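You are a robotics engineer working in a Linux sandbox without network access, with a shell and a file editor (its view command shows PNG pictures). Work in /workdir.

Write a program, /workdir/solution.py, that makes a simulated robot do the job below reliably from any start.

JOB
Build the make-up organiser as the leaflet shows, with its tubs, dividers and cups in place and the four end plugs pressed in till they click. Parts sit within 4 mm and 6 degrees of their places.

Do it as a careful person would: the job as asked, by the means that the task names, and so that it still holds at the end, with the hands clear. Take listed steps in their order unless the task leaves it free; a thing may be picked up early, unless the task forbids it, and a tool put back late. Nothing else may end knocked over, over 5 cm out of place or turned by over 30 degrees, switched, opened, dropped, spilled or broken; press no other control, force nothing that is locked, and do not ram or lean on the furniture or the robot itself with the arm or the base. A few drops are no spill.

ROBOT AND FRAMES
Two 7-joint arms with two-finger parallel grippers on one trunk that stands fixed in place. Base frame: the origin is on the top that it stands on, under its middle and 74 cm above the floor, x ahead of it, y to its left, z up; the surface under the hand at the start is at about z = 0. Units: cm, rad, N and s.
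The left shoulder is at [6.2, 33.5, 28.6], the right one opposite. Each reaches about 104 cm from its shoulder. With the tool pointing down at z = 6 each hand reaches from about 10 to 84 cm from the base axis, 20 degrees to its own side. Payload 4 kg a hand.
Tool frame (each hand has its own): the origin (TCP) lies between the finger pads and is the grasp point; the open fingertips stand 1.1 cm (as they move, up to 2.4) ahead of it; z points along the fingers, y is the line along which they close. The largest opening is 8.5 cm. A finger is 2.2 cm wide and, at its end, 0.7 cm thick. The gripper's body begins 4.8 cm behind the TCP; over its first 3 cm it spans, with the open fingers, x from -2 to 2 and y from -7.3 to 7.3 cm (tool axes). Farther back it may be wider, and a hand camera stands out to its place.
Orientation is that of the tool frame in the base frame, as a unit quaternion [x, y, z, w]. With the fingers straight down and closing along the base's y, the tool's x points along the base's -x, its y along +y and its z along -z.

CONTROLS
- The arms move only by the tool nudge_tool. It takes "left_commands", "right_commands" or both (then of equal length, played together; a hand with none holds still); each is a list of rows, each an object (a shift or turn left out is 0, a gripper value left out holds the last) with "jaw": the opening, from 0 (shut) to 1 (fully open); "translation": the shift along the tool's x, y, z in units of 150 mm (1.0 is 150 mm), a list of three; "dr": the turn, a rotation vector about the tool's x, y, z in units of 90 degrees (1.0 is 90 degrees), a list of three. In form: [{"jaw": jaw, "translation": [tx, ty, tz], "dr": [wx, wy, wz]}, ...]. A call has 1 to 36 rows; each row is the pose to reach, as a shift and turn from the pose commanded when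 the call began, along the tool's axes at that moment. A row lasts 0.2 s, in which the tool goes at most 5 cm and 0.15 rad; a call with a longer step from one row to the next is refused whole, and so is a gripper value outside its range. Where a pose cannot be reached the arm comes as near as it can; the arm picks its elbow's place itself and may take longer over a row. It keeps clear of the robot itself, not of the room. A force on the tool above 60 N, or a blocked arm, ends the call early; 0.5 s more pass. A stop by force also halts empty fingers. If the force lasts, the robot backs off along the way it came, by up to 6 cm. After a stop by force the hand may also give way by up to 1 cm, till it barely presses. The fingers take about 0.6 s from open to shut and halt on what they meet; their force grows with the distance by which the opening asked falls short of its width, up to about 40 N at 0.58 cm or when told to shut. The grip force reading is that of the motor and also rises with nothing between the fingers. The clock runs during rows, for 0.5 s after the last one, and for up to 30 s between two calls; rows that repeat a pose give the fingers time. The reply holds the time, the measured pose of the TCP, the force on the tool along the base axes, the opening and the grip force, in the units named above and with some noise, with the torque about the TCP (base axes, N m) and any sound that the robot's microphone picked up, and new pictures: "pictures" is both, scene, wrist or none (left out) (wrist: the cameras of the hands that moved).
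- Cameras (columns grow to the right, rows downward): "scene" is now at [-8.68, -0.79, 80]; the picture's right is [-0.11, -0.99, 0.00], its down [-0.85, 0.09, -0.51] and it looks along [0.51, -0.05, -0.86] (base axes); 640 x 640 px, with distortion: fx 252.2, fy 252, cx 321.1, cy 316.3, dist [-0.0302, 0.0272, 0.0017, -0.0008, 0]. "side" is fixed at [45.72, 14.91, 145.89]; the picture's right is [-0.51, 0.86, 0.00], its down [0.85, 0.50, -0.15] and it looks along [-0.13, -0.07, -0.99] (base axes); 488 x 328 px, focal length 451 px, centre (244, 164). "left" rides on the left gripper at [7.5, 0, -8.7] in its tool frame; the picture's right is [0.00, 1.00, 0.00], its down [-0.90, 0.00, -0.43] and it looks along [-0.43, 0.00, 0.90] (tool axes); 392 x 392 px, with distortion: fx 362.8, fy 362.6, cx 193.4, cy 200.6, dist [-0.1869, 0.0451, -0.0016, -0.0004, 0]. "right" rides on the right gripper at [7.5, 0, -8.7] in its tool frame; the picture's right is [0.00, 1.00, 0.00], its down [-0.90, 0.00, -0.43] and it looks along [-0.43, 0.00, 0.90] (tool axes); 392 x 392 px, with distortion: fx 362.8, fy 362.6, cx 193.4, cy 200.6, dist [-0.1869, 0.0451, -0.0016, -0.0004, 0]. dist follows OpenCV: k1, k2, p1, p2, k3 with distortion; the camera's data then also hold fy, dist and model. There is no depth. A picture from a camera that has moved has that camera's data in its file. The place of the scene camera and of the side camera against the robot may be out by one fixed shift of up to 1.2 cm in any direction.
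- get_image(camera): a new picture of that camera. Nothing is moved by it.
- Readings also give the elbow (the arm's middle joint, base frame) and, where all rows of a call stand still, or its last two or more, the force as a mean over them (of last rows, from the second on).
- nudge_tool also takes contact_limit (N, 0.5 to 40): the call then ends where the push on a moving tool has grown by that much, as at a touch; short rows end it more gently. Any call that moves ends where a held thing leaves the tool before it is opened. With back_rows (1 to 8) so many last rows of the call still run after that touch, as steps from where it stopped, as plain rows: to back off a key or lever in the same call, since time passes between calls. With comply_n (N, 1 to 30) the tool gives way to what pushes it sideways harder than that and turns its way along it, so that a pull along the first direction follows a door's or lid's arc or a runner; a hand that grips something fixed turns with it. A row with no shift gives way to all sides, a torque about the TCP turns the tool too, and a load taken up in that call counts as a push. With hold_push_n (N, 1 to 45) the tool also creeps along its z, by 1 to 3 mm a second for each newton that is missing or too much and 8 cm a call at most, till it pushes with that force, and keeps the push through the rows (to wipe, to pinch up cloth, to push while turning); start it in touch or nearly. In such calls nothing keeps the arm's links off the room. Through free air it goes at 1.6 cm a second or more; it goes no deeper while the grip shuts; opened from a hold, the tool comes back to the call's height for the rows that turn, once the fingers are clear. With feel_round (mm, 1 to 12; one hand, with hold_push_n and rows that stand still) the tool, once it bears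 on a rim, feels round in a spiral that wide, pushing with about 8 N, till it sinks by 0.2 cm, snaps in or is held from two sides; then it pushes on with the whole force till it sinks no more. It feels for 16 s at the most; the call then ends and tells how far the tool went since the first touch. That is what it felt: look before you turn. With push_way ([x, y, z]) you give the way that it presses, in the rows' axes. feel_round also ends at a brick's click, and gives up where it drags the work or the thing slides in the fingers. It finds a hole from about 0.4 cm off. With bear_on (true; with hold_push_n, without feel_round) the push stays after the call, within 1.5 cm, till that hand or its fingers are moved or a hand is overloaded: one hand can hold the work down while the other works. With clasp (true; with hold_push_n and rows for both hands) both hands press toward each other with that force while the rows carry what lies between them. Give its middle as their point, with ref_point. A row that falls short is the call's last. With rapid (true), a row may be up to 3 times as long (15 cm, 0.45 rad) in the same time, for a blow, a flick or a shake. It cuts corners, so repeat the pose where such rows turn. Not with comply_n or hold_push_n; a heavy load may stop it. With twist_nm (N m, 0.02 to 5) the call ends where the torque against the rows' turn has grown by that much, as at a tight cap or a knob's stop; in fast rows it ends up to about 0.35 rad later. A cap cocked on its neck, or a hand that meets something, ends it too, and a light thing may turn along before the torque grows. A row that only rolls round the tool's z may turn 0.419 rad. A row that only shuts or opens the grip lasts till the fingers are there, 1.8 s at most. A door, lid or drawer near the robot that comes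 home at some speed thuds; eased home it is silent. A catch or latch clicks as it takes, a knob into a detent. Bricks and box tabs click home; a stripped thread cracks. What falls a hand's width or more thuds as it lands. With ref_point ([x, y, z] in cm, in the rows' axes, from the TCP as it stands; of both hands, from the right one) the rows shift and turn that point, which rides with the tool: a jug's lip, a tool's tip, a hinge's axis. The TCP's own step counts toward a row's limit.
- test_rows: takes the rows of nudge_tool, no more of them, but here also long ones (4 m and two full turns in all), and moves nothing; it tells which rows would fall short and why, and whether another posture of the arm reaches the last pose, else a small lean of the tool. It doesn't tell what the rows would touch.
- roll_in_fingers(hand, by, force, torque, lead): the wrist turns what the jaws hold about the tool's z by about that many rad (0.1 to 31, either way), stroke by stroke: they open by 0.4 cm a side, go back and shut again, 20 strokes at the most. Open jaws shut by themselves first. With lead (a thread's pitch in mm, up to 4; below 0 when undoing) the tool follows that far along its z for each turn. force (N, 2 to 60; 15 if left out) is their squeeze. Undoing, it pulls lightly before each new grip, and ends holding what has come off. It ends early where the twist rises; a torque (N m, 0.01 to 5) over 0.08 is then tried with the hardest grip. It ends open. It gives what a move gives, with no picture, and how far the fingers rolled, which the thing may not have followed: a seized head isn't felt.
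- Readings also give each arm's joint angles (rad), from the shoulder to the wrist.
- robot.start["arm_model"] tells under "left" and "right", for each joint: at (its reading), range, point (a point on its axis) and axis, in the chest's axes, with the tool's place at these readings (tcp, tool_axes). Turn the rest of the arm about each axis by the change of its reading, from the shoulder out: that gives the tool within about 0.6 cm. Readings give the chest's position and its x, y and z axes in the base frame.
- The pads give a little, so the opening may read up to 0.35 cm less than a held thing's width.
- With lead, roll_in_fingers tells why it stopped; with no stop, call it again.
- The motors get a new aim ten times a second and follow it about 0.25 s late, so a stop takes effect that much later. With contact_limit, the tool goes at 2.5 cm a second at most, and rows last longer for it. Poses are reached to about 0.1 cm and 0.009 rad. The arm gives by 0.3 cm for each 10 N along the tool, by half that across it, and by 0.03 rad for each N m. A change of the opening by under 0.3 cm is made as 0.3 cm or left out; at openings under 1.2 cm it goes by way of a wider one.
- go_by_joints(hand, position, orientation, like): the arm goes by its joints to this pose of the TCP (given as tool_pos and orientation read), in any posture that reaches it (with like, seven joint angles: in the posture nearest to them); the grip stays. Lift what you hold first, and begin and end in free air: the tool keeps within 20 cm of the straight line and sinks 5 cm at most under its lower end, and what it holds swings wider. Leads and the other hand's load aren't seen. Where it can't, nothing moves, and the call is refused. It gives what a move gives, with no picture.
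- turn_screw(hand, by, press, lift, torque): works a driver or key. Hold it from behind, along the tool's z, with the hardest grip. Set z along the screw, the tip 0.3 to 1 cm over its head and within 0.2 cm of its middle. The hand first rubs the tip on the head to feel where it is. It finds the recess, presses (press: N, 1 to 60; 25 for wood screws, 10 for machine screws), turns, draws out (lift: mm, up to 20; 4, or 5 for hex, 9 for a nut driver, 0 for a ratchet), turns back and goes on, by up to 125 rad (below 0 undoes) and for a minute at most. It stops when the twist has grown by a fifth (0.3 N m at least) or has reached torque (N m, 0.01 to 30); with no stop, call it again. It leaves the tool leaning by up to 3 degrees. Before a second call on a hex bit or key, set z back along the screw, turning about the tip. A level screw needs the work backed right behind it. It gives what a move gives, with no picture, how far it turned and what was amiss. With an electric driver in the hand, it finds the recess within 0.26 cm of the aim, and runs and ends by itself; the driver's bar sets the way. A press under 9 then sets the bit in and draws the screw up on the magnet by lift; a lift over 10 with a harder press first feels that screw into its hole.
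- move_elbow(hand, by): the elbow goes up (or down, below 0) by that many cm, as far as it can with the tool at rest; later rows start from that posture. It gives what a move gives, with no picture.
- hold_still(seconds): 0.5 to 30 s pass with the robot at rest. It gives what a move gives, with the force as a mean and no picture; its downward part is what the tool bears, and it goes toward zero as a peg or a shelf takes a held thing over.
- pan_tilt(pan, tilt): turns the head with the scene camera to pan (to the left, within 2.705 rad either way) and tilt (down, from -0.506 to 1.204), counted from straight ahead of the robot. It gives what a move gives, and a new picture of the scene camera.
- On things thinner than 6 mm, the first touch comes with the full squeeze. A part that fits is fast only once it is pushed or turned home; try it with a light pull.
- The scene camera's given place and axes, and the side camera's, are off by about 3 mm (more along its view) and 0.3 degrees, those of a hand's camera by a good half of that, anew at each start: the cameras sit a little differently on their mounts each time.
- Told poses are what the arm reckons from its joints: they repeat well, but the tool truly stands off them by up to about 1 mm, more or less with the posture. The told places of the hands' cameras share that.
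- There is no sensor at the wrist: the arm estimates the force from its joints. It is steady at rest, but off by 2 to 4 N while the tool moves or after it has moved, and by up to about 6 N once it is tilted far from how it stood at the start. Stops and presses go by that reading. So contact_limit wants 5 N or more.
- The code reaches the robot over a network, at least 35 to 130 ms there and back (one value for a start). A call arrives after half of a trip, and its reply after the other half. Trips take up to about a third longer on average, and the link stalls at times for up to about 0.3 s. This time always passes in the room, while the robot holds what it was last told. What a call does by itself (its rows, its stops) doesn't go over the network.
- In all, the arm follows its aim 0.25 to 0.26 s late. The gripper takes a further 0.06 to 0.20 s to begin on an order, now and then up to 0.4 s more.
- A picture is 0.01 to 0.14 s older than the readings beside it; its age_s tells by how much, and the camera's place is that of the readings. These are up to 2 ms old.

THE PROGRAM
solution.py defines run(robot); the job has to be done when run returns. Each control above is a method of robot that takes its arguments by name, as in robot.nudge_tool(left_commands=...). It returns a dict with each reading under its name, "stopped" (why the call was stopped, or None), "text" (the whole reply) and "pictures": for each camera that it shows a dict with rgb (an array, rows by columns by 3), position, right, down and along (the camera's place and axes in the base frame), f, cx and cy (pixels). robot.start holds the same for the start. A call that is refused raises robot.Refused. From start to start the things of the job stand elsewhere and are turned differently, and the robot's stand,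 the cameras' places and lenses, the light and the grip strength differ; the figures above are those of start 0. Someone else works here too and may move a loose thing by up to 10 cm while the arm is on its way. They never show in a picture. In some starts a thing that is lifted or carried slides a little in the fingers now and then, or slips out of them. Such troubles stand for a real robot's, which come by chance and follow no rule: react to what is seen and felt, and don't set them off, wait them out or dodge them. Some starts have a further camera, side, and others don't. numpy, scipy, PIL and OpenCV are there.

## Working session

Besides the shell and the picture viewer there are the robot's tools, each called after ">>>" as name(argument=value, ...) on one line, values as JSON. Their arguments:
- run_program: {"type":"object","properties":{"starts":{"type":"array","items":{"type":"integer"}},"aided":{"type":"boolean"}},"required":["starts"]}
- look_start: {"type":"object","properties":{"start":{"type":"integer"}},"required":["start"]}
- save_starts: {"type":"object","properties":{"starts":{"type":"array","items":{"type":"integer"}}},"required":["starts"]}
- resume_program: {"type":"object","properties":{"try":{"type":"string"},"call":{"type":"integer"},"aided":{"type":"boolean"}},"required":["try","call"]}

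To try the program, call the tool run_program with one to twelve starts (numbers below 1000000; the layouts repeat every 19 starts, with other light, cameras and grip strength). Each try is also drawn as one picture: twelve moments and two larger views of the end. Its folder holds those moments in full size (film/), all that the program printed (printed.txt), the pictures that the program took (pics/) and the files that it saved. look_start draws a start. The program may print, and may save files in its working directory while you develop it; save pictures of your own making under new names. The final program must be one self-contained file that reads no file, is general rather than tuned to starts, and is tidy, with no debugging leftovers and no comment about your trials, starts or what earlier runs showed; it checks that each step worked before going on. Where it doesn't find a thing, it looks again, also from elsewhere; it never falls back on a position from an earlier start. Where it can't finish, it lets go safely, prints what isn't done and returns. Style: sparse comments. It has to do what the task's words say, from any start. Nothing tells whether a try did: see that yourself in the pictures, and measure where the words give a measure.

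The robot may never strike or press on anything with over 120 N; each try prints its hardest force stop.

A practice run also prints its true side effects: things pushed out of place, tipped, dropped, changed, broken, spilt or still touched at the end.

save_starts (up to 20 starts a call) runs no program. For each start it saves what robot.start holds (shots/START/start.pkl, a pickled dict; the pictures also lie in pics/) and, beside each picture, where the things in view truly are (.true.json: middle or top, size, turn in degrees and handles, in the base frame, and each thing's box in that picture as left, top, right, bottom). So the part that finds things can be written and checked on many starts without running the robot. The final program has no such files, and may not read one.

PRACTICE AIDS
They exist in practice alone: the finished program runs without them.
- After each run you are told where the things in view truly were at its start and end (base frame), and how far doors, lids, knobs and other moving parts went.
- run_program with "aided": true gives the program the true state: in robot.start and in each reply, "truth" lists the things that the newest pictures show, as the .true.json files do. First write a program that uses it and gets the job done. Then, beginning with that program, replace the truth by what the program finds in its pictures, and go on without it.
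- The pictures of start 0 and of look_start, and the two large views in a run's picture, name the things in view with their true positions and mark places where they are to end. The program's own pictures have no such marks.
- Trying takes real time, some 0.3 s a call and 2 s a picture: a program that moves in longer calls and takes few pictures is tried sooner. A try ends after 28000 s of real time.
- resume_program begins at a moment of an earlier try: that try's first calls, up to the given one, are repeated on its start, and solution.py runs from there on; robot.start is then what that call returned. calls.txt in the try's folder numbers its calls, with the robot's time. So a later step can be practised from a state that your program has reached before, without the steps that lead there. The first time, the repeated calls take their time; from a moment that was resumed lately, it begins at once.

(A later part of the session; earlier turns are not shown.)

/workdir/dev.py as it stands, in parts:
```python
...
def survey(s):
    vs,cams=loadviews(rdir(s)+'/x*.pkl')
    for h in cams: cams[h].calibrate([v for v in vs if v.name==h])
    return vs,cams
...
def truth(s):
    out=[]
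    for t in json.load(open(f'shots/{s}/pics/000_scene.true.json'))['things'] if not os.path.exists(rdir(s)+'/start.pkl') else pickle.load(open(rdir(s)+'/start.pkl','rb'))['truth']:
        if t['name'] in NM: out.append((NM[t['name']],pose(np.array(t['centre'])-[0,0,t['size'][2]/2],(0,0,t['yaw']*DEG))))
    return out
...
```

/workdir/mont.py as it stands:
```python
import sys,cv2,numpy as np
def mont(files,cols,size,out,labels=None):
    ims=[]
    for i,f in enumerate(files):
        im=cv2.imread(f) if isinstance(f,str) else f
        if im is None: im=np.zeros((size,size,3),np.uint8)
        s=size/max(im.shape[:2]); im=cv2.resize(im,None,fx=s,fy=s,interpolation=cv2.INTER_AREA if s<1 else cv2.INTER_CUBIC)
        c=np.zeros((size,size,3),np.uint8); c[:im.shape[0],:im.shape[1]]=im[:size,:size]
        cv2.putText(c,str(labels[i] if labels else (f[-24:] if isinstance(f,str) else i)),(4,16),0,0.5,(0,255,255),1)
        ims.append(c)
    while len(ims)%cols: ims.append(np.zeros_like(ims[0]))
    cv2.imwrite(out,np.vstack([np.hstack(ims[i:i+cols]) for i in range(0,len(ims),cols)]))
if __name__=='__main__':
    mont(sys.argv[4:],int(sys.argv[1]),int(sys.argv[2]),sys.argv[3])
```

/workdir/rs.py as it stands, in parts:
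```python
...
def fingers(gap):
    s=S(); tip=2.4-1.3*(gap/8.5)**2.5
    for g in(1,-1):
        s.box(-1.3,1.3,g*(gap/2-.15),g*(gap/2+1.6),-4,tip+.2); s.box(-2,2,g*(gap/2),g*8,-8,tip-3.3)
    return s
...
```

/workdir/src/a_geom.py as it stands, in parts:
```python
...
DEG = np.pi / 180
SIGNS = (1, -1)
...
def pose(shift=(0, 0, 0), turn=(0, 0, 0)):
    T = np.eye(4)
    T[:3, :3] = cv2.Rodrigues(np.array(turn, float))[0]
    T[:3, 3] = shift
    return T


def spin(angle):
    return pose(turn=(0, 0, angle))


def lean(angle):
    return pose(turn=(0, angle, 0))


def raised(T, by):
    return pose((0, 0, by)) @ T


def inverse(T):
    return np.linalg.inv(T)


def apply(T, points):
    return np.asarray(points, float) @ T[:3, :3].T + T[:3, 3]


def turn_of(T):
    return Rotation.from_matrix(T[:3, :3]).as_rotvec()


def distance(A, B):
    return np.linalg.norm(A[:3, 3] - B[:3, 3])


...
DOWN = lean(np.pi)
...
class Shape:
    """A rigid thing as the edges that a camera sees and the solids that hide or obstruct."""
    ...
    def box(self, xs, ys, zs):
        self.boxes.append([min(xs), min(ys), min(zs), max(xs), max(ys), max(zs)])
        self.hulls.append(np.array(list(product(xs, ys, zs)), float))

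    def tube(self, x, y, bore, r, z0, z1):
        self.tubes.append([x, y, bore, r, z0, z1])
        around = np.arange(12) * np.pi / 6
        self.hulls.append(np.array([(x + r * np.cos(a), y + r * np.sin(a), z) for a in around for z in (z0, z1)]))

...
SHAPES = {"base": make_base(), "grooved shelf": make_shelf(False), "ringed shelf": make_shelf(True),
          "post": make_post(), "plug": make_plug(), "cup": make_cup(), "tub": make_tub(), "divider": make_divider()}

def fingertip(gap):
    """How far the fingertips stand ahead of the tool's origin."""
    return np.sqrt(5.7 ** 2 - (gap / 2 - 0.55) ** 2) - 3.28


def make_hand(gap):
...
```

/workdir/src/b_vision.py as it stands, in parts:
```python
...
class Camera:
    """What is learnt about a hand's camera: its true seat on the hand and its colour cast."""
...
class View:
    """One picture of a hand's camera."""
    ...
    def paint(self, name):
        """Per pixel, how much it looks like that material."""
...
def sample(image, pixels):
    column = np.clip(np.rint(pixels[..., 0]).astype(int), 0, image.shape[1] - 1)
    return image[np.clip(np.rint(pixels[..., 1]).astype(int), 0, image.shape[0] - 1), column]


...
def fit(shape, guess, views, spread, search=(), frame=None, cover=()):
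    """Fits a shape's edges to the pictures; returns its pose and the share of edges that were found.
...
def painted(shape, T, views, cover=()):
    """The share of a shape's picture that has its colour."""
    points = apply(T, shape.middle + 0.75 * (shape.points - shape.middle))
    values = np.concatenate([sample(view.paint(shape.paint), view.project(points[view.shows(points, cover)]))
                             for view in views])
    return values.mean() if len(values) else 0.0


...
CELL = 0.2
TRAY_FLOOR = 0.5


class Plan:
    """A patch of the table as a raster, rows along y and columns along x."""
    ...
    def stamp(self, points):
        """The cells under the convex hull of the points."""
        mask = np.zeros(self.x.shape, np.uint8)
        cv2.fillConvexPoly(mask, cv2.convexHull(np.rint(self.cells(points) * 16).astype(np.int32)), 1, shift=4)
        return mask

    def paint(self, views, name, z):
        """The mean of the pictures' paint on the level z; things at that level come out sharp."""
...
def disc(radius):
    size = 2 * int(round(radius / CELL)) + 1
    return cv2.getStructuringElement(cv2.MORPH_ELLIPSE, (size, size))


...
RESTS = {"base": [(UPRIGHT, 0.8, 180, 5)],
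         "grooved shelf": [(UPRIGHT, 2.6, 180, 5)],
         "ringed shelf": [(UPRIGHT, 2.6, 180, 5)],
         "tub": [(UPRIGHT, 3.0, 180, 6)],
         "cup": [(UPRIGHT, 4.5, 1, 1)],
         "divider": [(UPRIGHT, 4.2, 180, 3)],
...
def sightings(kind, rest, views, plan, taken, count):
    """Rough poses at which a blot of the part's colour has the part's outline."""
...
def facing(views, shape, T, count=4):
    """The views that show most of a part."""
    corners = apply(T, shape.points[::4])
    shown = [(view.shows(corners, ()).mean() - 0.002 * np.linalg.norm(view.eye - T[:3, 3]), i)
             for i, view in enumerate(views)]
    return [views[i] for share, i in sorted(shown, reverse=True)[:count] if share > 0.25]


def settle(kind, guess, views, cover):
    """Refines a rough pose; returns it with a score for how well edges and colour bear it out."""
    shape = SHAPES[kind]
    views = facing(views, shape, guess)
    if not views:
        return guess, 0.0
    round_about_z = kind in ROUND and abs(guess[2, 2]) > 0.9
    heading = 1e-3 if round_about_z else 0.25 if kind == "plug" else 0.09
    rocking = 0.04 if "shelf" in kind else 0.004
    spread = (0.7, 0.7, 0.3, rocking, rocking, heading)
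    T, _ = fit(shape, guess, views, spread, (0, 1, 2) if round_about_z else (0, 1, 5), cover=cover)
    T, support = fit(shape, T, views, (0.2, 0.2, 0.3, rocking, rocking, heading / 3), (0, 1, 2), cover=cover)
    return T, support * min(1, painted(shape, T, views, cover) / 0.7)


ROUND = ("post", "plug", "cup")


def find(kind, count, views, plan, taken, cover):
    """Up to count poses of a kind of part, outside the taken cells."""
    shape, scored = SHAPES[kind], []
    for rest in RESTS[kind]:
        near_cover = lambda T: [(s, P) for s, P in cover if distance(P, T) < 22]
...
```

View /workdir/v/a.png

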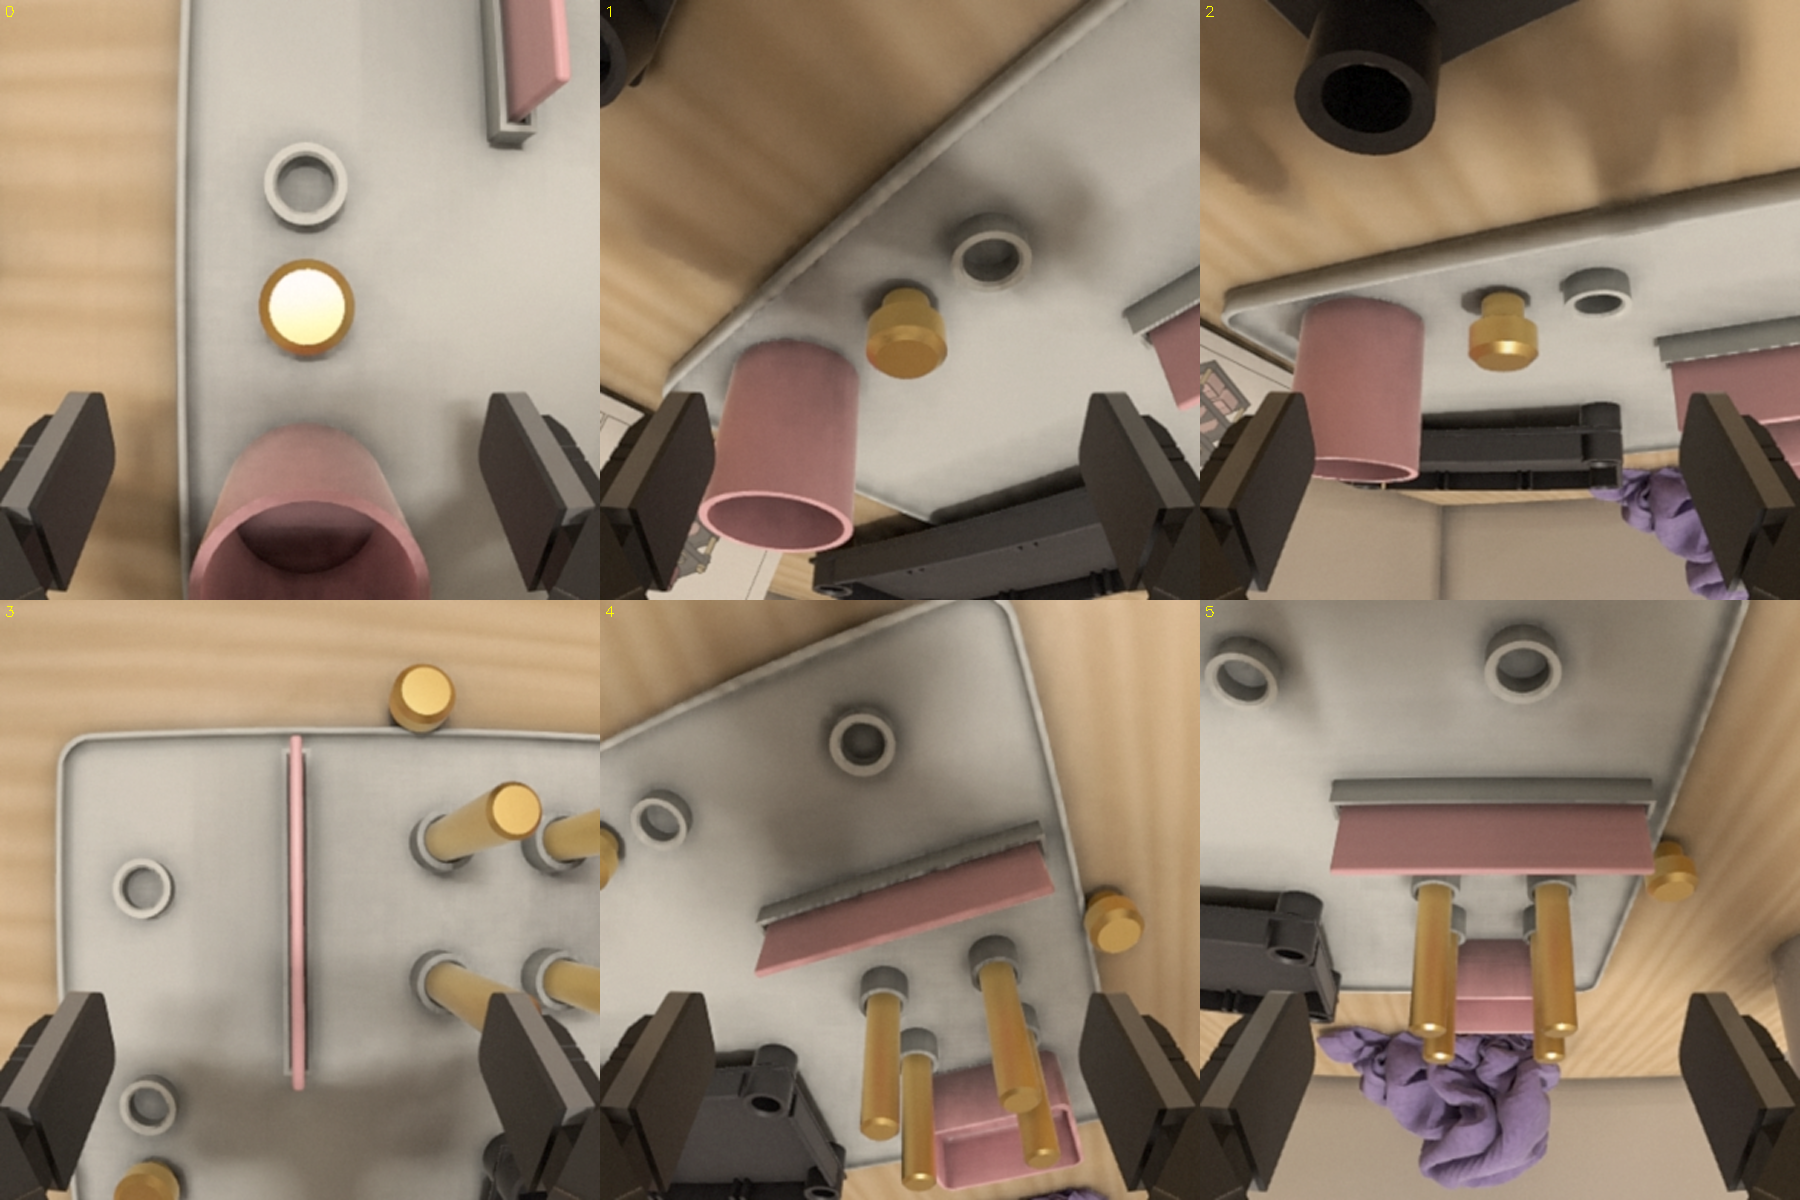

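```bash
cd /workdir; python3 - <<'EOF'
s=open('src/b_vision.py').read()
a=s.index("def settle("); 
s=s[:a]+'''def holder(kind, T):
    """The tray's stand round the foot of an upright post or divider, as a list of (shape, pose)."""
    return [(HOLDERS[kind], T)] if kind in HOLDERS and T[2, 2] > 0.9 else []


def doubt(kind, T, shift, height, heading):
    """The spread and the search axes for fitting a part that rests on something."""
    rocking = 0.03 if "shelf" in kind else 0.004
    if kind in ROUND and abs(T[2, 2]) > 0.9:
        return (shift, shift, height, rocking, rocking, 1e-4), (0, 1)
    return (shift, shift, height, rocking, rocking, heading * (3 if kind == "plug" else 1)), (0, 1, 5)


def settle(kind, guess, views, cover):
    """Refines a rough pose; returns it with a score for how well edges and colour bear it out."""
    shape = SHAPES[kind]
    views = facing(views, shape, guess)
    if not views:
        return guess, 0.0
    cover = [(other, T) for other, T in cover if distance(T, guess) < 25] + holder(kind, guess)
    rough, _ = fit(shape, guess, views, *doubt(kind, guess, 0.7, 0.2, 0.09), cover=cover)
    foot = apply(rough, np.vstack([shape.corners, shape.points]))[:, 2].min()
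    fits = [fit(shape, raised(rough, level - foot), views, *doubt(kind, guess, 0.35, 0.15 if "shelf" in kind else 0.04, 0.03),
                cover=cover) for level in (0, TRAY_FLOOR)]
    T, support = max(fits, key=lambda item: item[1])
    return T, support * min(1, painted(shape, T, views, cover) / 0.7)


def find(kind, count, views, plan, taken, cover):
    """Up to count poses of a kind of part outside the taken cells, the surest first."""
    shape, found = SHAPES[kind], []
    for rest in RESTS[kind]:
        scored = [settle(kind, guess, views, cover) for guess in sightings(kind, rest, views, plan, taken, count + 1)]
        found = sorted(found + scored, key=lambda item: -item[1])
        spots = []
        for T, score in found:
            spot = apply(T, shape.middle)[:2]
            if score > FOUND and all(np.linalg.norm(spot - other) > 1.5 for other, _, _ in spots):
                spots.append((spot, T, score))
        if len(spots) >= count and spots[count - 1][2] > SURE:
            break
    return [(T, score) for _, T, score in spots[:count]]


def find_leaflet(views, plan):
    """The pose of the middle of the leaflet's foot: a long edge with wood before it and beside it."""
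    wood = plan.paint(views, "wood", 0).astype(np.float32)
    small, best = Plan((-8, -25), (8.1, 25.1)), (0, None)
    for angle in np.arange(-8, 8.1, 2) * DEG:
        band = lambda xs, ys: small.stamp(apply(spin(angle), list(product(xs, ys, [0]))))
        before, paper = band((-1.4, -0.2), (-20, 20)), band((0.2, 1.6), (-20, 20))
        beside = band((0.2, 1.6), (22, 24)) + band((0.2, 1.6), (-24, -22))
        kernel = 0.7 * before / before.sum() + 0.3 * beside / beside.sum() - paper / paper.sum()
        merit = cv2.filter2D(wood, -1, kernel, borderType=cv2.BORDER_CONSTANT) * (plan.x > 36) * (abs(plan.y) < 25)
        cell = np.unravel_index(merit.argmax(), merit.shape)
        if merit[cell] > best[0]:
            best = merit[cell], pose((plan.x[cell], plan.y[cell], 0), (0, 0, angle))
    return best
'''
s=s.replace("TRAY_FLOOR = 0.5\n","TRAY_FLOOR = 0.5\nFOUND, SURE = 0.3, 0.5\n")
open('src/b_vision.py','w').write(s)
s=open('src/a_geom.py').read()
s=s.replace('''

def fingertip(gap):''','''ROUND = ("post", "plug", "cup")
HOLDERS = {"post": Shape(), "divider": Shape()}
HOLDERS["post"].tube(0, 0, 0, 1.2, 0, 1.6)
HOLDERS["divider"].box((-0.55, 0.55), (-6.4, 6.4), (0, 1.2))


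def fingertip(gap):''')
open('src/a_geom.py','w').write(s)
EOF
cat > src/c_motion.py <<'EOF'


# ---------------------------------------------------------------- moving the arms

SHOULDER = np.array([6, 33, 28.58])
UPPER_ARM, FOREARM, HAND_LENGTH = 42.08, 31.43, 30.95
OPEN = 8.5
TALL = 150
MARGINS = (0.25, 0.7, 1.4, 2.6)


class Trouble(Exception):
    """A step went wrong in a way that calls for a fresh look and another try."""


class Slipped(Trouble):
    """The held part has left the fingers."""


def pointing(at, heading, tilt=0.0):
    """A tool pose with the fingers down; a positive tilt leans the wrist to the camera's side."""
    return pose(at, (0, 0, heading)) @ lean(-tilt) @ DOWN


def joint_angles(tools, side):
    """The joints for an array of tool poses, with the elbow straight above the line from shoulder to wrist."""
    mirror = np.diag([1, side, 1, 1])
    tools = mirror @ np.asarray(tools) @ mirror
    wrist = tools[:, :3, 3] - HAND_LENGTH * tools[:, :3, 2] - SHOULDER
    span = np.linalg.norm(wrist, axis=1)
    azimuth = np.arctan2(wrist[:, 1], wrist[:, 0])
    elbow = np.arccos(np.clip((span ** 2 - UPPER_ARM ** 2 - FOREARM ** 2) / (2 * UPPER_ARM * FOREARM), -1, 1))
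    upper = np.arccos(wrist[:, 2] / span) - np.arctan2(FOREARM * np.sin(elbow), UPPER_ARM + FOREARM * np.cos(elbow))
    forearm = Rotation.from_euler("ZY", np.c_[azimuth, upper + elbow]).as_matrix()
    W = forearm.transpose(0, 2, 1) @ tools[:, :3, :3] * (-1, -1, 1)
    return np.c_[-azimuth, upper, 0 * span, elbow, np.arctan2(W[:, 1, 2], W[:, 0, 2]),
                 np.arccos(np.clip(W[:, 2, 2], -1, 1)), np.arctan2(W[:, 2, 1], -W[:, 2, 0])]


def joint_room(tools, side):
    """How far (rad) the tightest joint is from its working range; below 0 the pose is out of reach."""
    q = joint_angles(tools, side)
    return np.min([1.5 - abs(q[:, 0]), q[:, 3] - 0.3, 2.49 - q[:, 3], 1.9 - abs(q[:, 4]), q[:, 5] - 0.3,
                   2.0 - q[:, 5], 2.85 - abs(q[:, 6])], 0)


def box_points(low, high, pitch):
    """Points on a box's faces."""
    axes = [np.linspace(a, b, int(np.ceil((b - a) / pitch)) + 1) for a, b in zip(low, high)]
    points = np.stack(np.meshgrid(*axes), -1).reshape(-1, 3)
    return points[((points == low) | (points == high)).any(1)]


def hand_points(gap):
    """Points on the outside of fingers, palm, camera and wrist, in the tool's frame."""
    boxes = [(box, 0.75 if box[5] > 0.8 else 1.3) for box in np.array(make_hand(gap).boxes)]
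    boxes += [(np.array(box), 2) for box in ((4, -3, -12.5, 10.8, 3, -7.5), (-6, -3.5, -12, -2, 3.5, -7),
                                             (-4, -4, -17, 4, 4, -8.5), (0, -5.7, -17, 8.8, 5.7, -13.5))]
    boxes.append((np.array((-4.5, -4.5, -35, 4.5, 4.5, -17)), 3))
    return np.vstack([box_points(box[:3], box[3:], pitch) for box, pitch in boxes])


class Terrain:
    """The height of whatever stands in the way, widened by each of the margins."""

    def __init__(self, plan, height):
        self.plan = plan
        self.levels = [cv2.dilate(height.astype(np.float32), disc(margin)) + 0.5 * margin for margin in MARGINS]

    def lift(self, tools, points):
        """For each margin and tool pose, how far it has to rise for the points to be clear."""
        tools = np.asarray(tools, np.float32)
        points = points.astype(np.float32) @ tools[:, :3, :3].transpose(0, 2, 1) + tools[:, None, :3, 3]
        cells = self.plan.cells(points)
        return np.array([(sample(level, cells) - points[..., 2]).max(1) for level in self.levels])


def between(A, B, step=4.0, turn=0.12, extra_turns=0):
    """Poses from A to B that start and end gently, turning about the vertical the short way or a longer one."""
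    heading = np.angle((B[0, 1] + 1j * B[1, 1]) / (A[0, 1] + 1j * A[1, 1])) + 2 * np.pi * extra_turns
    rest = turn_of(inverse(A) @ spin(-heading) @ B)
    n = int(np.ceil(1.3 * max(distance(A, B) / step, (abs(heading) + np.linalg.norm(rest)) / turn, 0.1)))
    speed = np.minimum(1, (0.5 + np.minimum(np.arange(n), np.arange(n)[::-1])) / (0.2 * n))
    path = []
    for share in np.cumsum(speed) / speed.sum():
        T = spin(share * heading) @ A @ pose(turn=share * rest)
        T[:3, 3] = A[:3, 3] + share * (B[:3, 3] - A[:3, 3])
        path.append(T)
    return path


def route(A, B, side, terrain, points, floor):
    """A way up from A, across and down to B that keeps the points clear and above floor; None if there is none."""
    def at_level(T, z):
        return raised(T, z - T[2, 3])

    def over_hub(T, z):
        return pointing((36, 22 * side, z), np.arctan2(-T[0, 1], T[1, 1]))

    for by_hub, higher, extra in product((False, True), (0, 6, 14), (0, 1, -1)):
        z = max(A[2, 3], B[2, 3])
        first, last = (over_hub(T, z) if by_hub else at_level(T, z) for T in (A, B))
        across = [at_level(A, z)] + between(at_level(A, z), first) + between(first, last, extra_turns=extra)
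        across += between(last, at_level(B, z))
        lowest = min(apply(T, points)[:, 2].min() for T in across)
        rise = max(0, terrain.lift(across, points)[-1].max(), floor - lowest) + higher
        across = [raised(T, rise) for T in across]
        if z + rise < 48 and joint_room(across, side).min() > min(0, joint_room([A], side)[0]) - 0.02:
            return between(A, across[0], 3) + across[2:] + between(across[-1], B, 3)
    return None


class Arm:
    def __init__(self, robot, name, side):
        self.robot, self.name, self.side = robot, name, side
        self.camera = Camera()
        self.holding = False
        self.read(robot.start)
        self.aim = self.at

    def read(self, reply):
        self.reply = reply
        self.at = pose(reply[self.name + "_tool_pos"], Rotation.from_quat(reply[self.name + "_orientation"]).as_rotvec())
        self.gap = reply[self.name + "_finger_gap"]
        self.force = np.array(reply[self.name + "_ft_force"])

    def call(self, path, gap=None, **options):
        """Plays one call's worth of poses; tells whether it ran to its end."""
        steps = [inverse(self.aim) @ T for T in path]
        rows = [{"translation": (step[:3, 3] / 15).round(6).tolist(),
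                 "dr": (turn_of(step) / (np.pi / 2)).round(6).tolist()} for step in steps]
        if gap is not None:
            rows[0]["jaw"] = float(np.clip(gap / OPEN, 0, 1))
        self.read(self.robot.nudge_tool(**{self.name + "_commands": rows}, **options))
        on_course = not self.reply["stopped"] and (distance(self.at, path[-1]) < 0.4 or self.holding)
        self.aim = path[-1] if on_course else self.at
        if self.holding and (self.gap < 0.08 or "left the" in (self.reply["stopped"] or "")):
            self.holding = False
            raise Slipped("the part slipped out of the fingers")
        return not self.reply["stopped"]

    def follow(self, path, gap=None, look=False, **options):
        """Plays a path of any length; with look, takes a picture at its end."""
        path = list(path) + [path[-1]] * look
        while path:
            n = 1
            while n < min(len(path), 36) and np.linalg.norm(turn_of(inverse(self.aim) @ path[n])) < 2.9:
                n += 1
            n -= look and len(path) - n == 1
            part, path = path[:n], path[n:]
            if not self.call(part, gap, **options, **({"pictures": "wrist"} if look and not path else {})):
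                return False
        return True

    def go(self, path, gap=None, look=False):
        """Follows a path that ought to be free."""
        if not self.follow(path, gap, look):
            raise Trouble(f"the {self.name} arm was stopped: {self.reply['stopped']}")
        return View(self.reply, self.name, self.camera) if look else None

    def move(self, target, gap=None, look=False, step=3.0):
        return self.go(between(self.aim, target, step), gap, look)

    def feel(self, target, step, limit):
        """Goes straight toward the target till a touch; tells whether it got there untouched."""
        return self.follow(between(self.aim, target, step, 0.05), contact_limit=limit)

    def jaws(self, gap):
        self.call([self.aim] * 3, gap)

    def unwind(self, target):
        """Takes the plain posture at the target, by the joints."""
        like = joint_angles([target], self.side)[0].tolist()
        self.read(self.robot.go_by_joints(hand=self.name, position=target[:3, 3].tolist(), like=like,
                                          orientation=Rotation.from_matrix(target[:3, :3]).as_quat().tolist()))
        self.aim = self.at
EOF
cat > src/d_scene.py <<'EOF'


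# ---------------------------------------------------------------- what stands where

STOCK = {"ringed shelf": 1, "base": 1, "grooved shelf": 1, "tub": 2, "cup": 2, "divider": 2, "post": 8, "plug": 4}
LEAFLET_HALF_WIDTH, LEAFLET_HEIGHT, LEAFLET_SLOPE = 22, 28, 2.4


class Part:
    def __init__(self, kind, T):
        self.kind, self.shape, self.pose = kind, SHAPES[kind], T

    @property
    def middle(self):
        return apply(self.pose, self.shape.middle)


class Scene:
    def __init__(self):
        self.plan = Plan((-4, -84), (84, 84))
        self.loose, self.built = [], []
        self.leaflet = None
        self.ground = np.zeros(self.plan.x.shape, np.float32)

    @property
    def base(self):
        return self.built[0]

    def cover(self, but=None):
        parts = [part for part in self.built + self.loose if part is not but]
        return [(part.shape, part.pose) for part in parts]

    def shift_built(self, change):
        for part in self.built:
            part.pose = change @ part.pose

    def behind_leaflet(self):
        """Per cell, how far it lies behind the leaflet's foot; below 0 where the leaflet isn't."""
        local = apply(inverse(self.leaflet), np.dstack([self.plan.x, self.plan.y, 0 * self.plan.x]))
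        return np.where(abs(local[..., 1]) < LEAFLET_HALF_WIDTH, local[..., 0], -1)

    def taken(self):
        """The cells in which no further part is to be looked for."""
        taken = self.behind_leaflet() > 0
        for part in self.built + self.loose:
            taken |= self.plan.stamp(apply(part.pose, part.shape.corners)) > 0
        return taken

    def missing(self, kind):
        return STOCK[kind] - sum(part.kind == kind for part in self.built + self.loose)

    def learn_room(self, views):
        merit, self.leaflet = find_leaflet(views, self.plan)
        bare = self.plan.paint(views, "wood", 0) > 0.5
        seen = self.plan.paint(views, "black", 0) < 0.5
        trays = cv2.morphologyEx((~bare & seen).astype(np.uint8), cv2.MORPH_OPEN, disc(2.5))
        self.ground = TRAY_FLOOR * trays + 0.4 * cv2.morphologyEx(trays, cv2.MORPH_GRADIENT, disc(0.3))
        return merit

    def discover(self, views):
        for kind in STOCK:
            if self.missing(kind):
                for T, score in find(kind, self.missing(kind), views, self.plan, self.taken(), self.cover()):
                    part = Part(kind, T)
                    part.score = score
                    (self.built if kind == "base" else self.loose).append(part)

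    def terrain(self, other_arm, but=None):
        """What an arm has to keep clear of."""
        plan = self.plan
        height = np.maximum(self.ground, np.minimum(LEAFLET_SLOPE * self.behind_leaflet(), LEAFLET_HEIGHT))
        solids = self.cover(but) + [stand for part in self.loose for stand in holder(part.kind, part.pose)]
        for shape, T in solids:
            for hull in shape.hulls:
                hull = apply(T, hull)
                height = np.maximum(height, plan.stamp(hull) * np.float32(hull[:, 2].max()))
        for side in SIGNS:
            height[np.hypot(plan.x - SHOULDER[0], plan.y - side * SHOULDER[1]) < 5.5] = 36
        other = np.vstack([apply(other_arm.at, hand_points(other_arm.gap)), SHOULDER * (1, other_arm.side, 1)])
        height[plan.stamp(other) > 0] = TALL
        height[(plan.x < 2) | (plan.x > self.far) | (plan.y < self.right) | (plan.y > self.left)] = TALL
        return Terrain(plan, height)

    def set_bounds(self):
        """Walls may stand close by, so the arms keep near the area in which things were seen."""
        corners = np.vstack([apply(part.pose, part.shape.corners) for part in self.loose + self.built])
        self.left, self.right = max(60, corners[:, 1].max() + 10), min(-55, corners[:, 1].min() - 10)
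        self.far = max(self.leaflet[0, 3] + 17, corners[:, 0].max() + 5)
EOF
cat > t1.py <<'EOF'
from dev import *
ims=[]
for s in map(int,sys.argv[1:]):
    vs,cams=survey(s); tr=truth(s); sc=Scene(); t=time.time(); m=sc.learn_room(vs); sc.discover(vs)
    o='%d %.0fs leaf %.2f %s %.0f |'%(s,time.time()-t,m,sc.leaflet[:2,3],turn_of(sc.leaflet)[2]/DEG)
    for kind in STOCK:
        o+=' '+kind[:3]
        for p in sc.built+sc.loose:
            if p.kind!=kind: continue
            T=p.pose; e=[(distance(T,U),U) for k,U in tr if k==kind]; d,U=min(e,key=lambda x:x[0]) if e else (9,0)
            o+=' %d'%(100*p.score)+('' if d<.25 else '%s'%(T-U)[:3,3].round(1) if d<1 else '@%.1f%s'%(T[2,3],'' if T[2,2]>.9 else 'L' if T[2,2]>-.5 else 'H'))
        if sc.missing(kind): o+=' MISSING%d'%sc.missing(kind)
    print(o.replace('0.','.').replace('  ',' '),flush=True)
    pickle.dump(sc,open(f'v/scene{s}.pkl','wb'))
EOF
(python3 t1.py 0 1 2 3 4 5 6 7 8 > v/o1.txt 2>&1 & python3 t1.py 9 10 11 12 13 14 15 16 17 18 > v/o2.txt 2>&1; wait); cat v/o1.txt v/o2.txt
```

```text
0 11s leaf .91 [55.2 -4.2] 0 | rin 47@.3 bas 65 gro 53@.4 tub 83[-.1 -.1 -.5] 74[.3 .1 . ] cup 74 73 div 68@.1 57[-.1 . -.4] pos 72 71 70 70 70 69 67 66 plu 81@.5 77@.5 76@.5 73@.0
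1 10s leaf .86 [49.8 1.4] 0 | rin 43@.5 bas 61[-.4 -.1 -. ] gro 56@.4 tub 83[ .1 -.1 -.5] 79[ .1 -.3 . ] cup 72[-.4 -.3 . ] 70 div 65@.5 62[-.4 -.1 -. ] pos 72 71 71 69 69 68 68 66 plu 69@-.0 68@.5 63@-.0 59@-.1
2 9s leaf .56 [72. .] 4 | rin 79 bas 48 gro MISSING1 tub 80[-.  .1 -.5] 79 cup 74 74 div 65@.5 59 pos 75 73 70 69 68 68 67 64 plu 82@.5 81@.5 76@-.0 75@.5
3 9s leaf .94 [5.2 .4] 0 | rin 49@.4 bas 68 gro 55@.2 tub 84[ .2 . -.5] 83[ .1 . -.5] cup 76 73 div 73 68@.4 pos 75 73 73 72 72 71 71 69 plu 81@.5 79@-.0 78@.5 77@.5
4 11s leaf .94 [5.2 1.8] 0 | rin 77 bas 70 gro 65 tub 84[ .1 .1 -.5] 80 cup 75 74 div 71 67@.5 pos 75 74 72 71 71 67 66 MISSING1 plu 80@.5 78@.5 77@.5 74@.5
5 10s leaf .90 [55.2 5.2] 0 | rin 47@.3 bas 68 gro 58@.2 tub 81 78[ .5 -.1 -. ] cup 77[ .2 -.1 .1] 74 div 70[ .2 -.1 -. ] 65@.5 pos 75 74 73 73[ .2 -.1 -.1] 71 70 69 67 plu 84@.5 83@.5 81@.5 79@.5
6 10s leaf .93 [45.2 5.4] 0 | rin 47@.2 bas 70 gro 61@.3 tub 85[ . -.1 -.5] 81[ . -. -.5] cup 74 71 div 61[ . -. -.4] 59@.5 pos 74 71 70 70 68 68 67 66 plu 79@.5 75@.5 75@.0 75@.5
7 22s leaf .91 [55.2 1.6] 0 | rin 80 bas 69 gro 62 tub 81[.4 . . ] 78[-.  . -.5] cup 76 72 div 60@.5 58 pos 73 72 71 70 69 68 68 63 plu 81@.5 79@.5 78@.5 36@1.2L
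8 12s leaf .92 [45.2 -4.4] 0 | rin 48@.2 bas 66 gro 55@.3 tub 83[.3 .2 . ] 77[-. -.2 -.5] cup 71 69 div 59[ .1 .2 -.4] 58@.4 pos 70 67 67 67 65[ .1 .2 -.1] 63[ .1 .3 -.1] 62[ .1 .3 -.1] MISSING1 plu 79@.5 73@.5 72@-.0 71@.4
9 11s leaf .89 [5.4 5.6] 0 | rin 47@.1 bas 64 gro 53@.4 tub 83[.3 .1 . ] 80[.4 . . ] cup 73 70 div 67@.5 59[ .1 . -.4] pos 73 71[ .1 .2 -.5] 70 70 69 68 67 67 plu 76@.4 72@-.1 66@-.0 62@.5
10 22s leaf .95 [5.2 .6] 0 | rin 45@.2 bas 67 gro 54@.2 tub 84[ .1 .4 -.5] 82 cup 73 71 div 65@.5 62 pos 71 69 68 68 66 65 63 37@1.3L plu 79@.5 75@.5 MISSING2
11 9s leaf .93 [49.2 -.6] 0 | rin 50@.3 bas 69 gro 54@.3 tub 83[-.  .3 -.5] 81[-. -.1 -.5] cup 77 75 div 70@.5 61 pos 72 72 71 70 70 70 70 69 plu 82@.5 80@.5 79@.5 77@.5
12 10s leaf .91 [49.2 8.4] 0 | rin 79 bas 68 gro 66 tub 81[ .1 . -.5] 79[ .3 -.1 -. ] cup 72 72 div 63 61@.5 pos 72 71 71 70 69 69 69 66 plu 82@.5 79@.5 78@.5 74@.5
13 10s leaf .89 [55.4 5. ] 0 | rin 48@.4 bas 63 gro 53@.3 tub 79[ .1 -. -.5] 74[ .3 -. -.4] cup 74 71 div 59[ .1 -. -.5] 59@.4 pos 72 71 70 70 69 69 69 68 plu 74@-.1 72@-.0 72@.5 71@-.0
14 10s leaf .93 [55.2 5.4] 0 | rin 49@.3 bas 64 gro 55@.2 tub 80[ .3 -.2 -.5] 78[.3 .1 . ] cup 75 71 div 63 58@.5 pos 73 72 72 71 71 71 70 69 plu 84@.5 76@.5 73@.5 72@-.0
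15 10s leaf .91 [5.2 1.6] 0 | rin 79 bas 67 gro 63 tub 83[ .2 .1 -.5] 81[ .2 -. -.5] cup 77 73 div 67 64@.1 pos 81[-.  .1 -.5] 74 72 72 71 71 69 68 plu 78@.5 78@.5 78@-.0 77@.5
16 11s leaf .94 [55.2 -4.2] 0 | rin 45@.2 bas 69 gro 56@.3 tub 84[ .3 -. -.5] 76 cup 76 75 div 69 68@.5 pos 75 73 72 72 71 70 70 68 plu 82@.5 82@.5 82@.5 80@.5
17 9s leaf .95 [5. 1.6] 0 | rin 52@.2 bas 68 gro 54@.2 tub 80 74[-.  .1 -.5] cup 75 74 div 68 65@.5 pos 73 72 72 72 71 71 69 67 plu 83@.5 83@.5 82@.5 77@.5
18 8s leaf .94 [5.2 5.4] 0 | rin 78 bas 66 gro 62 tub 81[ . -.2 -.5] 80[.3 .1 . ] cup 78 71 div 67 63@.2 pos 75 74 73 71 70 70 69 69 plu 81@.5 79@.5 76@.4 72@-.1
```

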